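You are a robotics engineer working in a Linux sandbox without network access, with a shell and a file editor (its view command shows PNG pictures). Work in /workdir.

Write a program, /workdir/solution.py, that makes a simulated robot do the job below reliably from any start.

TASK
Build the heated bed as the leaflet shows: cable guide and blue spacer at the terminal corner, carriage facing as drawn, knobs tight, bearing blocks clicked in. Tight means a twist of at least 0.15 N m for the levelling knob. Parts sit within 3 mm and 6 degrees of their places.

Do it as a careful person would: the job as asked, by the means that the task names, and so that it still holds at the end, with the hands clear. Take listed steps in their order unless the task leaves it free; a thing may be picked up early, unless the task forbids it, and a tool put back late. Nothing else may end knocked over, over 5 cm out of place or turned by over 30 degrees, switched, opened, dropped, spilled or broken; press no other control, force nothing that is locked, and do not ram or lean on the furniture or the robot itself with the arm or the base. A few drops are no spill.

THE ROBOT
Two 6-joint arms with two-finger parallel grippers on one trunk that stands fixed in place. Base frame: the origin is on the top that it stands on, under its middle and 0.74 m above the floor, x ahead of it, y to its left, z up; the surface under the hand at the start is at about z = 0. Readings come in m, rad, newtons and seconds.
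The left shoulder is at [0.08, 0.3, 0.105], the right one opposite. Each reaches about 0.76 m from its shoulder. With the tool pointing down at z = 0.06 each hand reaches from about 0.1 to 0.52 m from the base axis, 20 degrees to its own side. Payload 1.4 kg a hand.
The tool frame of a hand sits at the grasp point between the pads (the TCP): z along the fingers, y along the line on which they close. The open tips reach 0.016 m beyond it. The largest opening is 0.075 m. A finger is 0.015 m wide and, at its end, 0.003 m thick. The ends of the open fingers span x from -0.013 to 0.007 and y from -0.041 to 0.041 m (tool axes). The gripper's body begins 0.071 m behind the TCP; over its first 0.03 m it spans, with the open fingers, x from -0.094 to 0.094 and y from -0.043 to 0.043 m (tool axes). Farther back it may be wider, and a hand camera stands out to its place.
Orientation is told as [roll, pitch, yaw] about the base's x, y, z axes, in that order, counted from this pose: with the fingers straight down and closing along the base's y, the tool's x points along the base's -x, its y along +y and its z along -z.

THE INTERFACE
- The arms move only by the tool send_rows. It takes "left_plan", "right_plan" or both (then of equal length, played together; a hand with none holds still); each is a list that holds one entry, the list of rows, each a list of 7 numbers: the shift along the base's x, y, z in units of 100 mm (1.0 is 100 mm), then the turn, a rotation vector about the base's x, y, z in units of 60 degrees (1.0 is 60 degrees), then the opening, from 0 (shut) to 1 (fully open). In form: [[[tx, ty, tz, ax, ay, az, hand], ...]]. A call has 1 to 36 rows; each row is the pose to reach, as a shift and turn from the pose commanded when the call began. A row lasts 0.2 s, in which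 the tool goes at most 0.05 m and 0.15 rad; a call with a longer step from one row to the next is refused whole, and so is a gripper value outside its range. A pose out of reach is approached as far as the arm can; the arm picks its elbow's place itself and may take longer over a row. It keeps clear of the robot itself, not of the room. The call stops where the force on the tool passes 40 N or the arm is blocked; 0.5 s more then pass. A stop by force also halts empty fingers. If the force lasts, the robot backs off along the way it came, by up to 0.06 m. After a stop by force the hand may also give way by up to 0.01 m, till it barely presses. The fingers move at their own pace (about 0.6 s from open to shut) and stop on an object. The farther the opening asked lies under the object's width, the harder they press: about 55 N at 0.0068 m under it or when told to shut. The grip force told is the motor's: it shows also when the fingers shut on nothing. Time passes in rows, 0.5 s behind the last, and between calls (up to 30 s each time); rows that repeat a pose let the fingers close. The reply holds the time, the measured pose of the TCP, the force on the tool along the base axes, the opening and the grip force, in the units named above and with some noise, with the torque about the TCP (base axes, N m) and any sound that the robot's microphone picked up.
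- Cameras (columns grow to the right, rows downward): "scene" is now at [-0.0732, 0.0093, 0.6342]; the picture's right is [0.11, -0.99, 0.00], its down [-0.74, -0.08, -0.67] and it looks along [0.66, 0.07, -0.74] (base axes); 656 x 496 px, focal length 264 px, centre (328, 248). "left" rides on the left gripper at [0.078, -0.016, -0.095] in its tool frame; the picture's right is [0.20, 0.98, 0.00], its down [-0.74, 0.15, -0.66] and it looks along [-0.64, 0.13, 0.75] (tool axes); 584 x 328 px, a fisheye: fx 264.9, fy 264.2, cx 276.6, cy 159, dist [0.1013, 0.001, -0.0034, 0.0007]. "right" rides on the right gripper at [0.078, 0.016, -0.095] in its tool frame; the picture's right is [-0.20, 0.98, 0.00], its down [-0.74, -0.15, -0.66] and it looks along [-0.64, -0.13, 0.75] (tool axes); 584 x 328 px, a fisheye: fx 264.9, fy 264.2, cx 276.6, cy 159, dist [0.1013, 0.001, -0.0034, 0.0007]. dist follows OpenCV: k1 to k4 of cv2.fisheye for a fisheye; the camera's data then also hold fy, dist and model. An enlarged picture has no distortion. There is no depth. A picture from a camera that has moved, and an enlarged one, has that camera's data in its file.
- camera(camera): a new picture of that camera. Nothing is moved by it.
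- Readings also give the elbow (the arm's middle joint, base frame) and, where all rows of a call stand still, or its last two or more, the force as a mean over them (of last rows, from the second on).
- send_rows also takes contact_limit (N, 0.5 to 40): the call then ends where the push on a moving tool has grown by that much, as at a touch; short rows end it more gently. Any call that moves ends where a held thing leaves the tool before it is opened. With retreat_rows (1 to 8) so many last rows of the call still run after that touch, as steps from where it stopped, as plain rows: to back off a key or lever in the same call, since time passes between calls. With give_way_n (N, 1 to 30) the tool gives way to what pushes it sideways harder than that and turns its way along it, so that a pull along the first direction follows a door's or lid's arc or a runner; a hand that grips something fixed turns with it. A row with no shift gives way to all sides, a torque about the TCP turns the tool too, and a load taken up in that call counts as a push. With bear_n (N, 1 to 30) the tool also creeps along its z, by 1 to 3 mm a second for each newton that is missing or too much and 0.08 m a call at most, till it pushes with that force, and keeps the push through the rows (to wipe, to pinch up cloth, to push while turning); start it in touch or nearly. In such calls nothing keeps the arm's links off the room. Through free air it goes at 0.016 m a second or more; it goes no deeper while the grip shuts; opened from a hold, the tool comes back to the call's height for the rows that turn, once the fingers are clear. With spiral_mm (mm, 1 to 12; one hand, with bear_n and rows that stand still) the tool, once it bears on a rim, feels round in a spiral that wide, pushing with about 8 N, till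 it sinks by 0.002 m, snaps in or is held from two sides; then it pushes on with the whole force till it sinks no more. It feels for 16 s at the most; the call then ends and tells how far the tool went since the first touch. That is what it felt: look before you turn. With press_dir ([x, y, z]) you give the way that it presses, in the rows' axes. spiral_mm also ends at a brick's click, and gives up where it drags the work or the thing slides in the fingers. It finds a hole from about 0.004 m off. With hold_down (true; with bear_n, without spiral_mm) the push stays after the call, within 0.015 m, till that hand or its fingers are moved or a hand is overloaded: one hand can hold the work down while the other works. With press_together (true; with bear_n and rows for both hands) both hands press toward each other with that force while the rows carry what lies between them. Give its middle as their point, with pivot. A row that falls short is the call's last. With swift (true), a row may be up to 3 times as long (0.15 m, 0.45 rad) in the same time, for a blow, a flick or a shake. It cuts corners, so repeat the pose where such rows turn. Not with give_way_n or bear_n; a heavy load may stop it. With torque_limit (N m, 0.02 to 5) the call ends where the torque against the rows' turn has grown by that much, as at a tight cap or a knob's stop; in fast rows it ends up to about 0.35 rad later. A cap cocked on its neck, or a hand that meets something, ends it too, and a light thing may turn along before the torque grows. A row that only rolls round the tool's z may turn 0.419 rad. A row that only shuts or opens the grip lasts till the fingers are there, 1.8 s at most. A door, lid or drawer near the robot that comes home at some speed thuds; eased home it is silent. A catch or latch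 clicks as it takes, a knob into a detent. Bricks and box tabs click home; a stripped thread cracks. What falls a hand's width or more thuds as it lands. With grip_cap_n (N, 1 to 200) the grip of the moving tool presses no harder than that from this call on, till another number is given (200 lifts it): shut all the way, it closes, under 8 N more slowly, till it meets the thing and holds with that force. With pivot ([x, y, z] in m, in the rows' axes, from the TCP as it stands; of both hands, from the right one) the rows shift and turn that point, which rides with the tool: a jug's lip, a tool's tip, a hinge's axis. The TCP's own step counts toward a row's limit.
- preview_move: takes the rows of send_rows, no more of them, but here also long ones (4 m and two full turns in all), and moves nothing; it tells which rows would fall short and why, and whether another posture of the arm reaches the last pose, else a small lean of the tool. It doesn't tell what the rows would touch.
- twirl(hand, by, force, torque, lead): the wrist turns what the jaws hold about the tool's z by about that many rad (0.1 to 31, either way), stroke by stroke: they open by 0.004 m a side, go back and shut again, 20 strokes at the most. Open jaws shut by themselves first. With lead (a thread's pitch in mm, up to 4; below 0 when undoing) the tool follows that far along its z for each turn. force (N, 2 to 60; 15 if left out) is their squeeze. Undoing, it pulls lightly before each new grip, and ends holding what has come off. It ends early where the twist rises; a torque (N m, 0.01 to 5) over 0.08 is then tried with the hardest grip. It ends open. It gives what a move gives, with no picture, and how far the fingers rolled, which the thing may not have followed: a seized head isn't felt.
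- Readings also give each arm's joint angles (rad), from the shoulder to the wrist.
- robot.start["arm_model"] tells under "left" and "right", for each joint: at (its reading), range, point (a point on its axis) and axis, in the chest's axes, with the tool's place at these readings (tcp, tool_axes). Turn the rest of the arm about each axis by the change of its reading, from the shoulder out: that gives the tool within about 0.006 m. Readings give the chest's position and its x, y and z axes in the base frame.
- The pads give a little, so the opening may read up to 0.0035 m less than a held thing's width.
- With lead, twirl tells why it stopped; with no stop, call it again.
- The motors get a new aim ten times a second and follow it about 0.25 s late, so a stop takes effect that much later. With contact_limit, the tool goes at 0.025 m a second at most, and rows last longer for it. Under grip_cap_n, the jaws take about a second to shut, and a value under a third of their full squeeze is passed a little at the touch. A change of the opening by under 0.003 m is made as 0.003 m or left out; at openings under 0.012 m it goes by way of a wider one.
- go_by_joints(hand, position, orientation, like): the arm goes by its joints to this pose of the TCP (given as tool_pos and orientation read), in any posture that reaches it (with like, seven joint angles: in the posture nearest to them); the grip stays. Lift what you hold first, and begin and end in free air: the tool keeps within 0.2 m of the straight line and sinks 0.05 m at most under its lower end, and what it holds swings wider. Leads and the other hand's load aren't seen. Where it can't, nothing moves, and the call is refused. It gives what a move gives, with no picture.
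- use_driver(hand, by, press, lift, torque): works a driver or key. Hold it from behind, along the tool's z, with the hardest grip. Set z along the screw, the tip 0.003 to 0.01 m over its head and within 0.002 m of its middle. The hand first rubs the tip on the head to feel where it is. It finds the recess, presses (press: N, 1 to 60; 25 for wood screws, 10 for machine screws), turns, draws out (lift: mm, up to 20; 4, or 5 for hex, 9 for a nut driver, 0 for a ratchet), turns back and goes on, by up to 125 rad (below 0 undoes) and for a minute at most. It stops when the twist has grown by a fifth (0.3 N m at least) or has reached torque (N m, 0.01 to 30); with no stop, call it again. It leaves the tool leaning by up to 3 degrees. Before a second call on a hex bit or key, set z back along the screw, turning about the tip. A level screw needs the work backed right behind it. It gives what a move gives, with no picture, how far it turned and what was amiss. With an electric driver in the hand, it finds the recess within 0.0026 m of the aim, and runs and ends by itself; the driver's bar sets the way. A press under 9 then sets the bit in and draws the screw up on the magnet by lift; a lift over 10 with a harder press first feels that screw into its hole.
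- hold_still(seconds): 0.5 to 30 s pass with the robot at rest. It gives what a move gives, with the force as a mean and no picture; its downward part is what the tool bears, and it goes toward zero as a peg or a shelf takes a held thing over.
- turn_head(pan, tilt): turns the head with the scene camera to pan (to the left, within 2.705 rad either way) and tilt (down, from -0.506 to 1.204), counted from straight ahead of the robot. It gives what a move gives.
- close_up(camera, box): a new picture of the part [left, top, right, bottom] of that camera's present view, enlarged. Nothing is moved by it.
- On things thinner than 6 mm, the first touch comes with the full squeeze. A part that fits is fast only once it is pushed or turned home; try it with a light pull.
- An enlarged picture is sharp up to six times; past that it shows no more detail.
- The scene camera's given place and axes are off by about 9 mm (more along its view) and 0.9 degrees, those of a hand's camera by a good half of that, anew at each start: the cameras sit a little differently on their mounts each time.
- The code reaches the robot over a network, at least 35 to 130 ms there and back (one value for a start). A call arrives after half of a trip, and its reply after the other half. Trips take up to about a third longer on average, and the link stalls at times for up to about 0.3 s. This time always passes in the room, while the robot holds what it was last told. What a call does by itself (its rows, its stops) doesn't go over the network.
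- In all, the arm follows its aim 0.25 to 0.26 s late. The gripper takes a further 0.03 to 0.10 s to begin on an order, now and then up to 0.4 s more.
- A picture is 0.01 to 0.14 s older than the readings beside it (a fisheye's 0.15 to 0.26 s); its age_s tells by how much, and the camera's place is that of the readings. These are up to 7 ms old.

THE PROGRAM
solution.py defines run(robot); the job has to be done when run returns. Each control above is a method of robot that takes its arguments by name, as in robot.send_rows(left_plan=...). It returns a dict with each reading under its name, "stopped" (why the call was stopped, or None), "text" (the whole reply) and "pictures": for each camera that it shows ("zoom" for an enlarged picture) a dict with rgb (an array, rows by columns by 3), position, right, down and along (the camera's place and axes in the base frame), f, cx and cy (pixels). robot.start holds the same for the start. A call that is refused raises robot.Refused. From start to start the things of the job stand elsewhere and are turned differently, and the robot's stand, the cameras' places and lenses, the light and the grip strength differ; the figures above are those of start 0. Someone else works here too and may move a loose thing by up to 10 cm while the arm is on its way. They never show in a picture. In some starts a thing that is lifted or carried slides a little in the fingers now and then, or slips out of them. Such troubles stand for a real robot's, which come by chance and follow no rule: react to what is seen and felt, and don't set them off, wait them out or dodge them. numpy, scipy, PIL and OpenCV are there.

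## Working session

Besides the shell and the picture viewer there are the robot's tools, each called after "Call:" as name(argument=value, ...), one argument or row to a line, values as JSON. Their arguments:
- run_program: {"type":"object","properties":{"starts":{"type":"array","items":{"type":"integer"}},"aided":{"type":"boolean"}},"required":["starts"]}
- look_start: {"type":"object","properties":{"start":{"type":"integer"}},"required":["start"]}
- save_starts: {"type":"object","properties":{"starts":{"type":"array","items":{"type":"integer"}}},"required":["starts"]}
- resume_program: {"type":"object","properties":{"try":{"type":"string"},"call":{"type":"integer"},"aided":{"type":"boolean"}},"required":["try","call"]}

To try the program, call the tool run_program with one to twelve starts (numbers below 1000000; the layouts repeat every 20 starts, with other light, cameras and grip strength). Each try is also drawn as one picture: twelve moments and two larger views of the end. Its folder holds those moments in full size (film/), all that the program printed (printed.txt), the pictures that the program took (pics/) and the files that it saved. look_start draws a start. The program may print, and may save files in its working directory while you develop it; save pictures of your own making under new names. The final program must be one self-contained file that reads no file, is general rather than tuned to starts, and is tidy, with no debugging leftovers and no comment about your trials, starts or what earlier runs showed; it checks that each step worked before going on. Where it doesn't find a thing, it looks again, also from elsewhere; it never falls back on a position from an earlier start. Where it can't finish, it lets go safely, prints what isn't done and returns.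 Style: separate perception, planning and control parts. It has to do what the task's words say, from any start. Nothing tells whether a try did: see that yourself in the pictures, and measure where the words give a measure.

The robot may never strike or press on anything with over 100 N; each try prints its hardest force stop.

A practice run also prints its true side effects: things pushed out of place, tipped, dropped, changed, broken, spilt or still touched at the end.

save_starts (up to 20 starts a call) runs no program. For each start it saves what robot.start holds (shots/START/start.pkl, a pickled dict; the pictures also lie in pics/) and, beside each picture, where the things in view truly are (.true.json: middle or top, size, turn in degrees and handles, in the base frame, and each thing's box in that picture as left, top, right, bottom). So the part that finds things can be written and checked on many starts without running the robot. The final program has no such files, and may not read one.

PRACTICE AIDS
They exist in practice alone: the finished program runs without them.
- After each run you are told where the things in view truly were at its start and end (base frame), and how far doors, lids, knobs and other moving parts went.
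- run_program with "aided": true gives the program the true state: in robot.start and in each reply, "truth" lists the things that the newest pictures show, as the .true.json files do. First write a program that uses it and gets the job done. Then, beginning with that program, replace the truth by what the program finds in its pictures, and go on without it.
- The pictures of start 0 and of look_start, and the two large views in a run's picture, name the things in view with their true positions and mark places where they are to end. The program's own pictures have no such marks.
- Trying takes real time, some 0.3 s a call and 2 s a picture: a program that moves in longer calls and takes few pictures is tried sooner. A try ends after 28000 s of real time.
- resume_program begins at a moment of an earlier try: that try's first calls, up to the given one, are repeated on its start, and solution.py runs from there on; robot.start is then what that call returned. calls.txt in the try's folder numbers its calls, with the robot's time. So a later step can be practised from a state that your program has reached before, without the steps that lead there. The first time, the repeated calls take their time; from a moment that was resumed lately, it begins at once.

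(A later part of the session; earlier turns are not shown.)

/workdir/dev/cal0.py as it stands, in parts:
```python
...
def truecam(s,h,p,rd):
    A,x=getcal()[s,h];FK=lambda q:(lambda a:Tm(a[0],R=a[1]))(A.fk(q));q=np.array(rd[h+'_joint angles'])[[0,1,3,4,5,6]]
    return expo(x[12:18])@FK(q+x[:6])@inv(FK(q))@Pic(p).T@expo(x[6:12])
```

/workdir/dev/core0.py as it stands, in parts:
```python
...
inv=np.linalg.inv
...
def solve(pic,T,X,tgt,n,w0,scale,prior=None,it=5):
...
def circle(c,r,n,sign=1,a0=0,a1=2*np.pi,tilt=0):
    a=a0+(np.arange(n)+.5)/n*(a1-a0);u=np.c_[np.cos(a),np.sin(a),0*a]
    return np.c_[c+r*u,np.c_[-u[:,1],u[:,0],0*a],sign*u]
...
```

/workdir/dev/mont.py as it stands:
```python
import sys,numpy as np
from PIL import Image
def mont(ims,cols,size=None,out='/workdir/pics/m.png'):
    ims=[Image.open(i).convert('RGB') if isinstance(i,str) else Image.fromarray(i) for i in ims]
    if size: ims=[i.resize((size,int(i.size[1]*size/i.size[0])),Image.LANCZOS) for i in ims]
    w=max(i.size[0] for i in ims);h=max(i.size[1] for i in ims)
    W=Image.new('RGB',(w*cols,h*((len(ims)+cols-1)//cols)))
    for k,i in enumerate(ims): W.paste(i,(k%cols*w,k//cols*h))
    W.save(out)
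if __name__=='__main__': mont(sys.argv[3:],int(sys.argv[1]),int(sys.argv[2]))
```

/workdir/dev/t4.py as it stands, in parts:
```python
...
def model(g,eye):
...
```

Call:
run_program(
  starts=[4,12],
  aided=true,
)

```text
start 4: the program ran to its end; ended at 16 s after 13 calls; force stops 0; side effects: none; picture: runs/010_start4/film.png
truly, at the start (base frame, m): heated bed middle [0.287, -0.074, 0.017], turned 76.0 degrees; cable guide middle [0.275, -0.271, 0.009], turned -108.0 degrees; short spacer middle [0.326, -0.543, 0.007], turned 58.0 degrees; tall spacer middle [0.247, -0.385, 0.009], turned 117.0 degrees; tall spacer middle [0.344, -0.308, 0.009], turned -70.0 degrees; tall spacer middle [0.365, -0.346, 0.009], turned -19.0 degrees; bed carriage middle [0.375, 0.284, 0.014], turned 47.0 degrees; levelling knob middle [0.312, -0.431, 0.007], turned 25.0 degrees; levelling knob middle [0.462, -0.251, 0.007], turned -115.0 degrees; levelling knob middle [0.427, -0.322, 0.007], turned 115.0 degrees; bearing block middle [0.475, -0.166, 0.013], turned 54.0 degrees; bearing block middle [0.537, -0.237, 0.013], turned -77.0 degrees; bearing block middle [0.494, -0.346, 0.013], turned -99.0 degrees; leaflet middle [0.654, 0.013, 0.133], turned -86.0 degrees
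truly, at the end (base frame, m): heated bed middle [0.287, -0.074, 0.017], turned 76.0 degrees; short spacer middle [0.326, -0.543, 0.007], turned 58.0 degrees; tall spacer middle [0.247, -0.385, 0.009], turned 117.0 degrees; tall spacer middle [0.344, -0.308, 0.009], turned -70.0 degrees; tall spacer middle [0.365, -0.346, 0.009], turned -19.0 degrees; bed carriage middle [0.375, 0.284, 0.014], turned 47.0 degrees; levelling knob middle [0.312, -0.431, 0.007], turned 25.0 degrees; levelling knob middle [0.462, -0.251, 0.007], turned -115.0 degrees; levelling knob middle [0.427, -0.322, 0.007], turned 115.0 degrees; levelling knob middle [0.56, -0.434, 0.007], turned 80.0 degrees; bearing block middle [0.475, -0.166, 0.013], turned 54.0 degrees; bearing block middle [0.537, -0.237, 0.013], turned -77.0 degrees; bearing block middle [0.494, -0.346, 0.013], turned -99.0 degrees

start 12: the program ran to its end; ended at 16 s after 13 calls; force stops 0; side effects: none; picture: runs/010_start12/film.png
truly, at the start (base frame, m): heated bed middle [0.393, 0.185, 0.017], turned 23.0 degrees; cable guide middle [0.206, -0.037, 0.009], turned -127.0 degrees; short spacer middle [0.144, -0.197, 0.007], turned 107.0 degrees; tall spacer middle [0.12, -0.069, 0.009], turned 120.0 degrees; tall spacer middle [0.266, -0.009, 0.009], turned 60.0 degrees; tall spacer middle [0.438, -0.161, 0.009], turned -102.0 degrees; bed carriage middle [0.256, 0.502, 0.014], turned 165.0 degrees; levelling knob middle [0.333, -0.189, 0.007], turned -90.0 degrees; levelling knob middle [0.422, -0.039, 0.007], turned 69.0 degrees; levelling knob middle [0.33, -0.078, 0.007], turned -116.0 degrees; levelling knob middle [0.414, -0.232, 0.007], turned -171.0 degrees; bearing block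 middle [0.509, -0.05, 0.013], turned 85.0 degrees; bearing block middle [0.52, -0.095, 0.013], turned -76.0 degrees; bearing block middle [0.515, -0.148, 0.013], turned -67.0 degrees; leaflet middle [0.654, 0.093, 0.133], turned -91.0 degrees
truly, at the end (base frame, m): heated bed middle [0.393, 0.185, 0.017], turned 23.0 degrees; cable guide middle [0.206, -0.037, 0.009], turned -127.0 degrees; tall spacer middle [0.266, -0.009, 0.009], turned 60.0 degrees; tall spacer middle [0.438, -0.161, 0.009], turned -102.0 degrees; bed carriage middle [0.256, 0.502, 0.014], turned 165.0 degrees; levelling knob middle [0.333, -0.189, 0.007], turned -90.0 degrees; levelling knob middle [0.422, -0.039, 0.007], turned 69.0 degrees; levelling knob middle [0.33, -0.078, 0.007], turned -116.0 degrees; levelling knob middle [0.414, -0.232, 0.007], turned -171.0 degrees; bearing block middle [0.509, -0.05, 0.013], turned 85.0 degrees; bearing block middle [0.52, -0.095, 0.013], turned -76.0 degrees; bearing block middle [0.515, -0.148, 0.013], turned -67.0 degrees; filament guide middle [0.285, -0.752, 0.045], turned -90.0 degrees; spool roller middle [0.285, -0.804, 0.02], turned 0.0 degrees; roller rest middle [0.285, -0.81, 0.011], turned -90.0 degrees; spool roller middle [0.285, -0.859, 0.02], turned 0.0 degrees
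```

```bash
cd /workdir/runs; python3 ../dev/mont.py 3 500 010_start4/{l,mid,r}.png 010_start12/{l,mid,r}.png
```

```text
(no output)
```

View /workdir/pics/m.png

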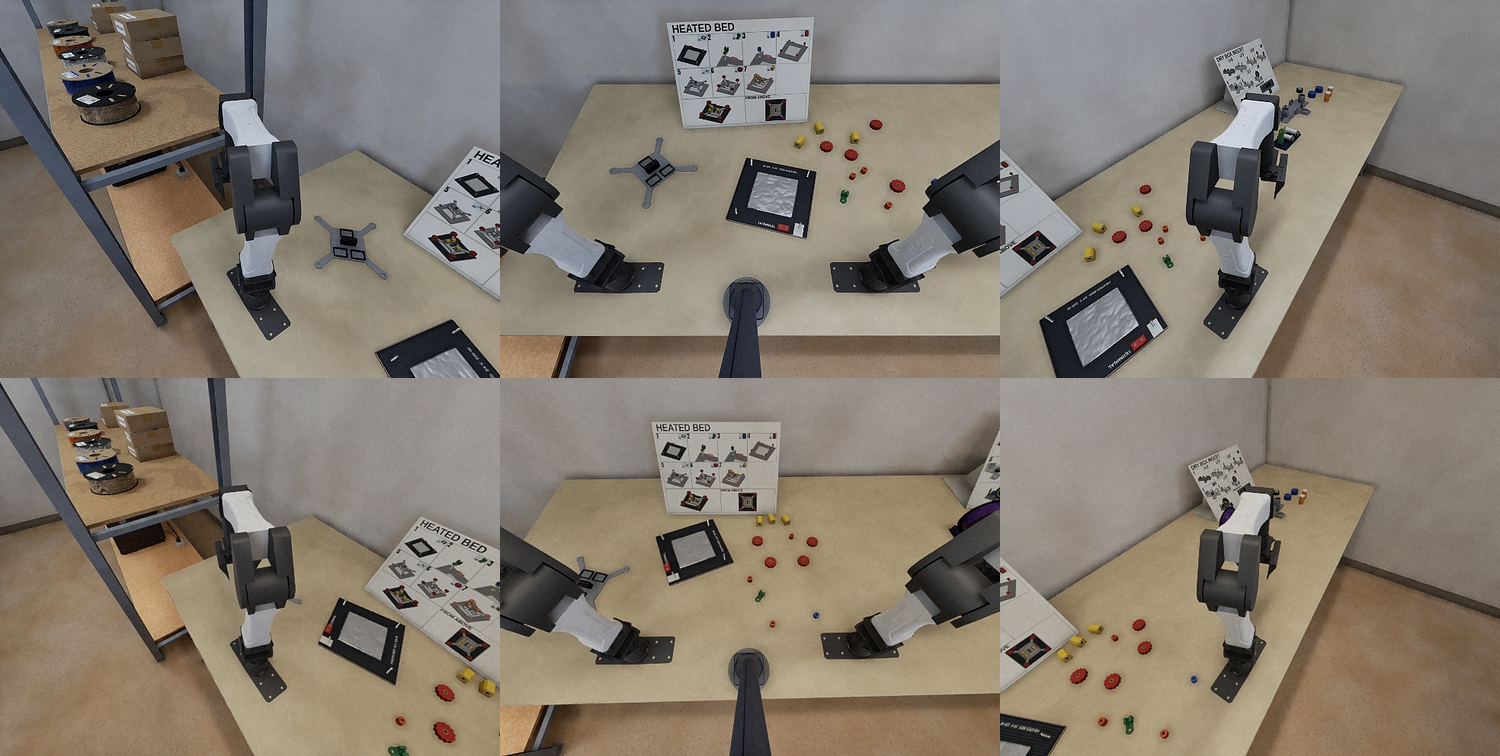

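```bash
cd /workdir
python3 - <<'EOF'
import json,pickle,numpy as np,cv2,collections,sys
sys.path.insert(0,'dev');from mont import mont
S=collections.defaultdict(list);ims=[]
for s in range(20):
    st=pickle.load(open(f'shots/{s}/start.pkl','rb'))
    for cam in('scene','right','left'):
        rgb=st['pictures'][cam]['rgb'];hsv=cv2.cvtColor(rgb.astype('f4')/255,cv2.COLOR_RGB2HSV)
        m=(hsv[...,0]>20)&(hsv[...,0]<70)&(hsv[...,1]>.08)&(hsv[...,1]<.5)&(hsv[...,2]>.3)
        if cam=='scene': m[:200]=0;m[360:]=0;m[:,:200]=0;m[:,480:]=0
        S[cam,'table'].append(np.median(hsv[m],0))
        for t in json.load(open(f'shots/{s}/pics/000_{cam}.true.json'))['things']:
            if t['name']=='leaflet' and cam=='scene':
                l,u,r,d=t['box'];ims.append(cv2.resize(rgb[int(d-.36*(d-u)):d+4,int(l+.52*(r-l)):int(l+.95*(r-l))],(150,110),interpolation=cv2.INTER_CUBIC))
            if t['name'] in('leaflet','heated bed','bed carriage') or 'box' not in t:continue
            l,u,r,d=t['box']
            if r-l>90 or d-u>90 or l<0 or u<0: continue
            a=hsv[u:d,l:r].reshape(-1,3);a=a[(a[:,1]>.55)&(a[:,2]>.12)]
            if len(a)<.3*(r-l)*(d-u) or len(a)<5:continue
            a[:,0]=(a[:,0]+60)%360-60;S[cam,t['name']].append(np.median(a,0))
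np.set_printoptions(precision=2,suppress=True)
for k in sorted(S,key=lambda k:k[::-1]): a=np.array(S[k]);print(k,len(a),a.min(0),np.median(a,0),a.max(0))
mont(ims,7)
EOF
```

```text
('right', 'bearing block') 52 [34.79  0.63  0.35] [43.21  0.74  0.53] [49.6   0.79  0.76]
('scene', 'bearing block') 59 [38.21  0.64  0.32] [42.95  0.72  0.5 ] [49.09  0.77  0.73]
('scene', 'cable guide') 1 [89.03  0.61  0.2 ] [89.03  0.61  0.2 ] [89.03  0.61  0.2 ]
('right', 'levelling knob') 43 [0.   0.67 0.34] [3.91 0.76 0.5 ] [5.31 0.84 0.68]
('scene', 'levelling knob') 76 [0.83 0.68 0.33] [5.93 0.79 0.46] [8.82 0.84 0.64]
('right', 'short spacer') 3 [219.05   0.58   0.41] [219.57   0.61   0.43] [220.3    0.65   0.55]
('scene', 'short spacer') 11 [219.2    0.63   0.27] [221.     0.68   0.34] [222.96   0.75   0.41]
('left', 'table') 20 [33.75  0.19  0.49] [38.84  0.3   0.56] [46.15  0.35  0.75]
('right', 'table') 20 [31.85  0.16  0.44] [39.    0.29  0.64] [50.77  0.41  0.8 ]
('scene', 'table') 20 [34.55  0.12  0.54] [38.75  0.3   0.63] [48.    0.39  0.82]
('right', 'tall spacer') 10 [13.9   0.7   0.35] [14.88  0.82  0.43] [16.62  0.89  0.64]
('scene', 'tall spacer') 60 [12.71  0.65  0.28] [16.31  0.75  0.45] [18.61  0.92  0.67]
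```

View /workdir/pics/m.png

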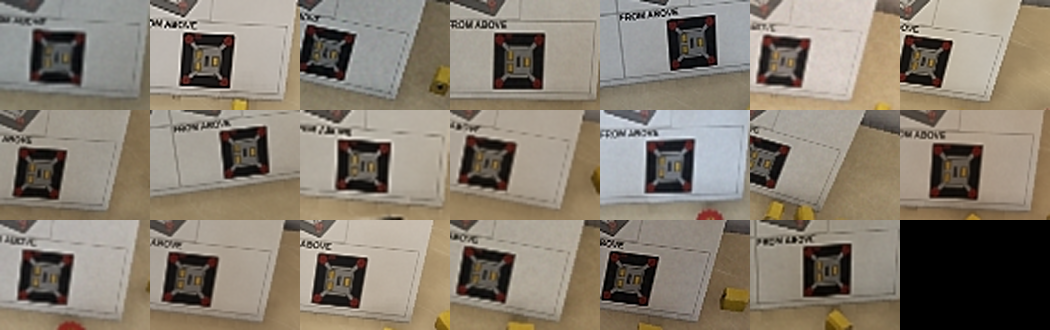

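```bash
mkdir -p /workdir/src; cd /workdir; cat > src/00_head.py <<'EOF'
"""Builds the heated bed of the leaflet with a two-armed robot.

The file has six parts:
  geometry    poses and convex solids
  models      shapes of the parts, the leaflet and the gripper
  perception  pictures, colour search and edge fitting
  planning    arm kinematics, calibration, clearances and grasps
  control     moving one hand in calibrated coordinates
  job         the steps of the leaflet, each with its check

Lengths are in metres and angles in radians unless a name or MM says otherwise.
A pose is a 4 x 4 matrix.  Every part has its origin in the middle of its
underside (the cable guide under its eye) and its z axis up.
"""
from collections import namedtuple
from itertools import product

import cv2
import numpy as np
from scipy.optimize import least_squares
from scipy.spatial import ConvexHull
from scipy.spatial.transform import Rotation

MM = 1e-3
DEG = np.pi / 180
UP = np.array([0.0, 0.0, 1.0])


class Trouble(Exception):
    """A step did not work; the message says what was seen or felt."""


# ----------------------------------------------------------------------------
# Geometry
# ----------------------------------------------------------------------------

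def pose(position=(0, 0, 0), yaw=0.0, rotation=None):
    result = np.eye(4)
    c, s = np.cos(yaw), np.sin(yaw)
    result[:3, :3] = [[c, -s, 0], [s, c, 0], [0, 0, 1]] if rotation is None else rotation
    result[:3, 3] = position
    return result


def turned(vector):
    """The pose that turns by a rotation vector."""
    return pose(rotation=cv2.Rodrigues(np.asarray(vector, float))[0])


def motion(vector):
    """The pose given by a shift and a rotation vector."""
    return pose(vector[:3]) @ turned(vector[3:])


def rotation_vector(transform):
    return Rotation.from_matrix(transform[..., :3, :3]).as_rotvec()


def motion_vector(transform):
    return np.r_[transform[:3, 3], rotation_vector(transform)]


def invert(transform):
    return np.linalg.inv(transform)


def apply(transform, points):
    return np.asarray(points) @ transform[:3, :3].T + transform[:3, 3]


def raised(transform, height):
    return pose(height * UP) @ transform


def yaw_of(transform):
    return np.arctan2(transform[1, 0], transform[0, 0])


def lean_of(transform):
    """The angle between a pose's z axis and the vertical."""
    return np.arccos(np.clip(transform[2, 2], -1, 1))


def levelled(transform, height=0.0):
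    """The same place and heading, upright at the given height."""
    return pose([transform[0, 3], transform[1, 3], height], yaw_of(transform))


def ground_gap(first, second):
    return np.linalg.norm(first[:2, 3] - second[:2, 3])


def wrap(angle, period=2 * np.pi):
    return (angle + period / 2) % period - period / 2


def ramp(value, low, high):
    return np.clip((value - low) / (high - low), 0, 1)


def unit(vectors):
    return vectors / (np.linalg.norm(vectors, axis=-1, keepdims=True) + 1e-12)


def line_edges(start, end, outward, step):
    """Samples of a straight edge as rows of point, tangent and outward direction."""
    start, end = np.asarray(start, float), np.asarray(end, float)
    count = max(2, int(np.linalg.norm(end - start) / step))
    share = (np.arange(count)[:, None] + 0.5) / count
    return np.c_[start + share * (end - start), np.tile(np.r_[unit(end - start), outward], (count, 1))]


def rectangle_edges(x0, x1, y0, y1, z, step, trim=0.0):
    """The sides at y0, x1, y1 and x0 of a level rectangle, without its corners."""
    return [line_edges((x0 + trim, y0, z), (x1 - trim, y0, z), (0, -1, 0), step),
            line_edges((x1, y0 + trim, z), (x1, y1 - trim, z), (1, 0, 0), step),
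            line_edges((x0 + trim, y1, z), (x1 - trim, y1, z), (0, 1, 0), step),
            line_edges((x0, y0 + trim, z), (x0, y1 - trim, z), (-1, 0, 0), step)]


def circle_edges(centre, radius, step):
    angles = np.linspace(0, 2 * np.pi, max(12, int(2 * np.pi * radius / step)), endpoint=False)
    out = np.c_[np.cos(angles), np.sin(angles), 0 * angles]
    return np.c_[centre + radius * out, np.cross(UP, out), out]


class Solid:
    """A convex body given by its corners."""

    def __init__(self, corners):
        corners = np.asarray(corners, float)
        hull = ConvexHull(corners)
        self.corners = corners[np.sort(hull.vertices)]
        self.planes = np.unique(hull.equations.round(7), axis=0)
        self.centre = self.corners.mean(0)
        self.radius = np.linalg.norm(self.corners - self.centre, axis=1).max()

    def moved(self, transform):
        other = object.__new__(Solid)
        other.corners = apply(transform, self.corners)
        other.planes = self.planes @ invert(transform)
        other.centre = apply(transform, self.centre)
        other.radius = self.radius
        return other

    def distance(self, points):
        """A lower bound of the distance to the body; negative inside."""
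        return (points @ self.planes[:, :3].T + self.planes[:, 3]).max(-1)

    def hides(self, eye, points, margin, beyond=False):
        """Whether the sight lines to the points (or on past them) meet the body."""
        rays = points - eye
        aside = np.linalg.norm(np.cross(unit(rays), self.centre - eye), axis=1)
        near = np.flatnonzero(aside < self.radius + 2 * abs(margin))
        room = margin - self.planes[:, :3] @ eye - self.planes[:, 3]
        rate = rays[near] @ self.planes[:, :3].T
        share = room / np.where(abs(rate) < 1e-12, 1e-12, rate)
        enter = np.where(rate < 0, share, 0).max(1, initial=0)
        leave = np.where(rate >= 0, share, np.inf).min(1, initial=np.inf if beyond else 1)
        hidden = np.zeros(len(points), bool)
        hidden[near] = enter < leave
        return hidden

    def rim(self, eye, step):
        """Edge samples along the body's silhouette as seen from the eye."""
        along = unit(self.centre - eye)
        across = unit(np.cross(along, np.eye(3)[np.argmin(abs(along))]))
        rays = self.corners - eye
        flat = np.c_[rays @ across, rays @ np.cross(along, across)] / np.maximum(rays @ along, MM)[:, None]
        order = cv2.convexHull((flat * 1000).astype(np.float32), returnPoints=False)[:, 0]
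        start = self.corners[order]
        side = np.roll(start, -1, axis=0) - start
        length = np.linalg.norm(np.cross(side, along), axis=1) + 1e-12
        ends = np.cumsum(length)
        at = np.arange(step / 2, ends[-1], step)
        index = np.searchsorted(ends, at)
        points = start[index] + side[index] * (1 - (ends[index] - at) / length[index])[:, None]
        return np.c_[points, unit(side[index]), points - self.centre]


def box(x0, x1, y0, y1, z0, z1, bevel=0.0):
    """A box with bevelled edges; all measures in mm."""
    middle = np.array([x0 + x1, y0 + y1, z0 + z1]) / 2
    half = abs(np.array([x1 - x0, y1 - y0, z1 - z0])) / 2
    return Solid([(middle + np.multiply(signs, half - bevel * (1 - axis))) * MM
                  for signs in product((-1, 1), repeat=3) for axis in np.eye(3)])


def cylinder(radius, z0, z1, bevel=0.0, at=(0, 0), sides=40):
    """An upright cylinder with bevelled rims; all measures in mm."""
    angles = np.linspace(0, 2 * np.pi, sides, endpoint=False)
    rings = ((radius - bevel, z0), (radius, z0 + bevel), (radius, z1 - bevel), (radius - bevel, z1))
    return Solid(np.vstack([np.c_[at[0] + r * np.cos(angles), at[1] + r * np.sin(angles), np.full(sides, z)]
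                            for r, z in rings]) * MM)


def prism(outline, z0, z1):
    """An upright prism on a convex outline; all measures in mm."""
    return Solid([np.array([x, y, z]) * MM for x, y in outline for z in (z0, z1)])


def placed(solids, transform):
    return [solid.moved(transform) for solid in solids]


def unhidden(edges, solids, eye, margin, beyond=False):
    """The edge samples that none of the solids hides."""
    for solid in solids:
        edges = edges[~solid.hides(eye, edges[:, :3], margin, beyond)]
    return edges


def silhouette(solids, eye, step, fillers=()):
    """Edge samples of the outline of several solids taken as one body."""
    bodies = list(solids) + list(fillers)
    return np.vstack([unhidden(solid.rim(eye, step), [b for b in bodies if b is not solid], eye, 0.25 * MM, True)
                      for solid in solids])
EOF
cat > src/20_fit.py <<'EOF'


# ----------------------------------------------------------------------------
# Perception
# ----------------------------------------------------------------------------

Fit = namedtuple("Fit", "pose support count spread")
TABLE_TINT = np.array([1.0, 0.90, 0.71])


def camera_pose(data):
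    u, _, v = np.linalg.svd(np.c_[data["right"], data["down"], data["along"]])
    return pose(data["position"], rotation=u @ v)


def white_balance(table_pixels):
    """Channel gains that give the table top its usual tint."""
    pixels = table_pixels.reshape(-1, 3).astype(float)
    pixels = pixels[(pixels[:, 0] > 1.04 * pixels[:, 2]) & (pixels[:, 0] < 2.1 * pixels[:, 2])
                    & (pixels[:, 1] > 70)]
    if len(pixels) < 50:
        return np.ones(3)
    gains = TABLE_TINT / np.median(pixels / pixels[:, 1:2], axis=0)
    return gains / gains[1]


class Picture:
    """An undistorted, white-balanced picture with the camera's pose as it was read."""

    def __init__(self, data, gains):
        self.rgb = (data["rgb"] * gains).astype(np.float32)
        self.f = data["f"]
        self.middle = np.array([data["cx"], data["cy"]]) - 0.5
        self.size = np.array(self.rgb.shape[1::-1])
        self.read_pose = camera_pose(data)

    def pixels(self, points):
        """Where points of the camera's frame appear."""
        return self.f * points[..., :2] / np.maximum(points[..., 2:], MM) + self.middle

    def shows(self, points, border=4):
        pixels = self.pixels(points)
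        return (points[..., 2] > 0.02) & ((pixels >= border) & (pixels < self.size - border)).all(-1)

    def colours(self, pixels):
        grid = pixels.astype(np.float32)
        return cv2.remap(self.rgb, grid[..., 0], grid[..., 1], cv2.INTER_LINEAR, borderMode=cv2.BORDER_REPLICATE)

    def ground_point(self, camera, pixel, height):
        """Where a pixel's sight line comes down to the given height."""
        ray = camera[:3, :3] @ np.r_[(pixel - self.middle) / self.f, 1]
        return camera[:3, 3] + ray * (height - camera[2, 3]) / min(ray[2], -1e-6)

    def cover(self, solids):
        """The mask of the pixels that solids of the camera's frame cover."""
        mask = np.zeros(self.rgb.shape[:2], np.uint8)
        for solid in solids:
            if solid.corners[:, 2].max() > 0.01:
                outline = cv2.convexHull(np.clip(self.pixels(solid.corners), -3e4, 3e4).astype(np.float32))
                cv2.fillConvexPoly(mask, (outline * 16).round().astype(np.int32), 1, cv2.LINE_8, 4)
        return mask


def find_edges(picture, pixels, normals, reach, test):
    """Searches along each normal for the colour step that passes the test.

    Returns the offsets in pixels and whether such a step was found.
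    """
    depth = 3 if reach < 9 else 6
    steps = np.arange(-reach - depth, reach + depth + 1.0)
    line = pixels[:, None] + steps[None, :, None] * normals[:, None]
    aside = normals[:, None, ::-1] * [1, -1]
    profile = sum(picture.colours(line + k * aside) for k in (-1, 0, 1)) / 3

    def mean(shifts):
        return sum(profile[:, depth + k:depth + k + 2 * reach + 1] for k in shifts) / len(shifts)

    inner, outer = mean(range(-depth, -1)), mean(range(2, depth + 1))
    passed = test(inner, outer)
    contrast = np.maximum(((mean([1]) - mean([-1])) * unit(outer - inner)).sum(-1), 0)
    offsets = steps[depth:-depth]
    best = np.argmax(passed * np.sqrt(contrast) * np.exp(-0.5 * (offsets / reach) ** 2), axis=1)
    rows = np.arange(len(best))
    window = profile[rows[:, None], best[:, None] + depth + np.arange(-3, 4)]
    rise = np.maximum(np.diff(np.einsum("nkc,nc->nk", window, (outer - inner)[rows, best])), 0)
    weight = np.maximum(rise - 0.3 * rise.max(1, keepdims=True), 0)
    fine = weight @ np.arange(-2.5, 3) / (weight.sum(1) + 1e-9)
    return offsets[best] + fine, (passed[rows, best] > 0.35) & (contrast[rows, best] > 3)


def match_edges(picture, guess, outline, blockers, reach):
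    """Pairs the visible edge samples of a model with edges in the picture.

    Each row holds the model's point, the pixel found, the edge's normal and a
    weight, which is nought where nothing was found.
    """
    back = invert(guess)
    eye, blockers = back[:3, 3], placed(blockers, back)
    rows = [np.zeros((0, 8))]
    for edges, test, weight in outline(eye, picture.f, reach):
        edges = unhidden(edges[picture.shows(apply(guess, edges[:, :3]))], blockers, eye, MM)
        if not len(edges):
            continue
        pixels = picture.pixels(apply(guess, edges[:, :3]))
        along, out = (picture.pixels(apply(guess, edges[:, :3] + 0.1 * MM * unit(edges[:, k:k + 3]))) - pixels
                      for k in (3, 6))
        normals = unit(along[:, ::-1] * [1, -1])
        normals *= np.where((normals * out).sum(1) < 0, -1, 1)[:, None]
        offsets, found = find_edges(picture, pixels, normals, reach, test)
        rows.append(np.c_[edges[:, :3], pixels + offsets[:, None] * normals, normals, weight * found])
    return np.vstack(rows)


def fit_pose(pictures, guess, outline, blockers, leeway, reaches):
    """Fits a model's pose in the camera's frame to pictures taken from one place.

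    leeway holds the standard deviations of the guess along and about the
    model's axes; reaches are the search ranges of the rounds, in pixels.
    """
    current = guess
    stiffness = np.diag(1 / np.square(leeway))
    for reach in reaches:
        matches = [match_edges(picture, current, outline, blockers, reach) for picture in pictures]
        focal = np.concatenate([np.full(len(m), p.f) for m, p in zip(matches, pictures)])
        sights = np.vstack([(m[:, 3:5] - p.middle) / p.f for m, p in zip(matches, pictures)])
        matches = np.vstack(matches)
        points, normals, weights = matches[:, :3], matches[:, 5:7], matches[:, 7]
        if np.count_nonzero(weights) < 12:
            return Fit(guess, 0.0, 0, np.diag(np.square(leeway)))
        scale = max(0.6, reach / 3)
        # Neighbouring samples err alike, so together they count as some hundred independent ones.
        share = min(1.0, 150 / weights.sum()) / (0.6 * scale) ** 2
        for width in (3 * scale, 2 * scale, scale, scale):
            seen = apply(current, points)
            flat = seen[:, :2] / seen[:, 2:]
            errors = focal * ((flat - sights) * normals).sum(1)
            pull = (focal / seen[:, 2])[:, None] * np.c_[normals, -(normals * flat).sum(1)] @ current[:3, :3]
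            jacobian = np.c_[pull, np.cross(points, pull)]
            trust = share * weights / (1 + (errors / width) ** 2) ** 2
            normal = jacobian.T @ (jacobian * trust[:, None]) + stiffness
            gradient = jacobian.T @ (trust * errors) + stiffness @ motion_vector(invert(guess) @ current)
            current = current @ motion(-np.linalg.solve(normal, gradient))
    good = (weights > 0) & (abs(errors) < 1.2)
    return Fit(current, good.mean(), int(good.sum()), np.linalg.inv(normal))
EOF
cat > dev/t9.py <<'EOF'
# shape parameters of the parts from the magnified views
import sys;sys.path.insert(0,'dev')
from cal0 import truecam,pickle
from mont import mont
for f in('00_head','20_fit'): exec(open(f'src/{f}.py').read())
def likeness(rgb,hue,spread,sat):
    top=rgb.max(-1);s=(top-rgb.min(-1))/(top+4)
    h=np.arctan2(3**.5*(rgb[...,1]-rgb[...,2]),2*rgb[...,0]-rgb[...,1]-rgb[...,2])/DEG
    return ramp(s,sat-.07,sat+.07)*ramp(spread-abs(wrap(h-hue,360)),-3,3)
col=lambda *a:(lambda i,o:likeness(i,*a)*(1-likeness(o,*a)))
darker=lambda i,o:ramp(np.log((o.mean(-1)+8)/(i.mean(-1)+8)),.2,.6)
def load(n,h='right',run='runs/005_start0',s=0):
    p,rd=pickle.load(open(f'{run}/{n}.pkl','rb'));return Picture(p,np.ones(3)),truecam(s,h,p,rd)
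def dense(E,pic,T):
    return pic.pixels(apply(T,E[:,:3]))
def shape_fit(views,g,model,free,leeway):
    from scipy.spatial import cKDTree
    for rnd in range(3):
        Ms=[]
        for v in views:
            ol=lambda eye,f,r:model(g,eye,.4*MM)
            fit=fit_pose([v[0]],v[1],ol,[],leeway,(30,16,8,5,3) if rnd==0 else (5,3));v[1]=fit.pose
            eye=invert(v[1])[:3,3];ms=[]
            for grp in model(g,eye,.3*MM):
                m=match_edges(v[0],v[1],lambda *a:[grp],[],6 if rnd==0 else 3);ms.append(m[m[:,7]>0])
            Ms.append(ms)
        def f(x):
            gg={**g,**dict(zip(free,x))};r=[]
            for k,(v,ms) in enumerate(zip(views,Ms)):
                d=x[len(free)+6*k:][:6];T=v[1]@motion(d*[MM,MM,MM,DEG,DEG,DEG])
                for grp,m in zip(model(gg,invert(T)[:3,3],.1*MM),ms):
                    if not len(m): continue
                    u=dense(grp[0],v[0],T);t=unit(v[0].pixels(apply(T,grp[0][:,:3]+1e-4*grp[0][:,3:6]))-u)
                    i=cKDTree(u).query(m[:,3:5])[1];n=t[i,::-1]*[1,-1];n*=np.sign((n*m[:,5:7]).sum(1))[:,None];r.append(((u[i]-m[:,3:5])*n).sum(1))
                r.append(d*[0,0,.3,1,1,0])
            return np.concatenate(r)
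        x0=np.r_[[g[k] for k in free],np.zeros(6*len(views))]
        def jac(x): return np.array([(f(x+e*.03)-f(x-e*.03))/.06 for e in np.eye(len(x))]).T
        o=least_squares(f,x0,jac,loss='cauchy',f_scale=.5,max_nfev=8);g={**g,**dict(zip(free,o.x))}
        for k,v in enumerate(views): v[1]=v[1]@motion(o.x[len(free)+6*k:][:6]*[MM,MM,MM,DEG,DEG,DEG])
    print('med %.2f'%np.median(abs(o.fun)),'sup %.2f'%fit.support,{k:round(float(g[k]),2) for k in free},[((v[2]@v[1])[2,3]*1e3).round(1) for v in views])
    ims=[]
    for v in views:
        im=v[0].rgb.clip(0,255).astype('u1').copy()
        for grp in model(g,invert(v[1])[:3,3],.5*MM):
            for u in dense(grp[0],v[0],v[1]): cv2.circle(im,tuple(u.round().astype(int)),1,(255,0,255),-1)
        ims.append(im)
    return ims
def V(n,T,h='right'):
    pic,C=load(n,h);return [pic,invert(C)@T,C]
LW=[.004,.004,.002,.01,.01,.2]
if __name__=='__main__':
    ims=[]
    def spacer(g,eye,st): return [(silhouette([cylinder(8,0,g['h'],g['b'])],eye,st),col(15,12,.55),1),(circle_edges(np.array([0,0,g['h']-g['hz']])*MM,g['hr']*MM,st),darker,1)]
    ims+=shape_fit([V('spacer_z',pose([.212,-.121,0]))],dict(h=18,b=.6,hr=2.9,hz=.6),spacer,['h','b','hr','hz'],LW)
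    def guide(g,eye,st):
        S=[cylinder(9,0,g['t'],g['b']),box(-g['nw'],g['nw'],0,g['y0']+2,0,g['t'],g['b']),box(-g['w'],g['w'],g['y0'],g['y1'],0,g['fz'],g['b'])]+[box(s*g['px'],s*g['w'],g['y0'],g['y1'],3,g['h'],g['b']) for s in(-1,1)]
        return [(silhouette(S,eye,st),col(145,40,.3),1)]
    G=pose([.261,-.076,0],-102*DEG)@pose([0,-.0105,0])
    ims+=shape_fit([V('guide_z',G),V('guide2_z',G)],dict(t=4,b=.6,nw=8,y0=12,y1=26,fz=7,px=3.4,h=17,w=9),guide,['t','b','nw','y0','y1','fz','px','h','w'],LW)
    def block(g,eye,st): return [(silhouette([Solid(np.array([(s*x,y*g['l'],z) for s in(-1,1) for y in(-1,1) for x,z in((11,0),(11,g['z']),(g['x'],g['h']))])*MM)],eye,st),col(46,14,.55),1)]
    ims+=shape_fit([V('block_z',pose([.496,-.182,0],165*DEG))],dict(l=16,z=21,x=6,h=26),block,['l','z','x','h'],LW)
    def knob(g,eye,st):
        lobe=prism([(g['r'],0),(g['r']-g['d0'],g['w0']),(g['r']-g['d0'],-g['w0']),(g['r']-g['d1'],g['w1']),(g['r']-g['d1'],-g['w1'])],0,g['h'])
        return [(silhouette([lobe.moved(pose(yaw=k*30*DEG)) for k in range(12)],eye,st,[cylinder(18.4,0,g['h'],sides=24)]),col(2,12,.55),1),(circle_edges(np.array([0,0,g['h']])*MM,g['br']*MM,st),lambda i,o:likeness(i,42,18,.45)*likeness(o,2,12,.55),1)]
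    ims+=shape_fit([V('knob_z',pose([.389,-.098,0],-151*DEG)@pose([.002,.001,0]))],dict(r=20,d0=.3,w0=1.5,d1=2.3,w1=3.4,h=13,br=5),knob,['d0','w0','w1','h','br'],LW)
    mont(ims,3,430)
EOF
time python3 dev/t9.py
```

```text
med 0.11 sup 1.00 {'h': 17.29, 'b': 0.14, 'hr': 2.93, 'hz': 0.14} [np.float64(0.2)]
med 0.13 sup 0.92 {'t': 4.52, 'b': 0.8, 'nw': 8.04, 'y0': 13.16, 'y1': 26.21, 'fz': 7.96, 'px': 3.05, 'h': 17.07, 'w': 9.03} [np.float64(-0.9), np.float64(-1.3)]
med 0.14 sup 0.99 {'l': 15.68, 'z': 20.26, 'x': 6.74, 'h': 25.21} [np.float64(3.1)]
med 0.30 sup 0.85 {'d0': 0.24, 'w0': 1.58, 'w1': 3.09, 'h': 13.1, 'br': 5.24} [np.float64(-1.7)]
real	0m20.834s
user	0m21.838s
sys	0m0.153s
```

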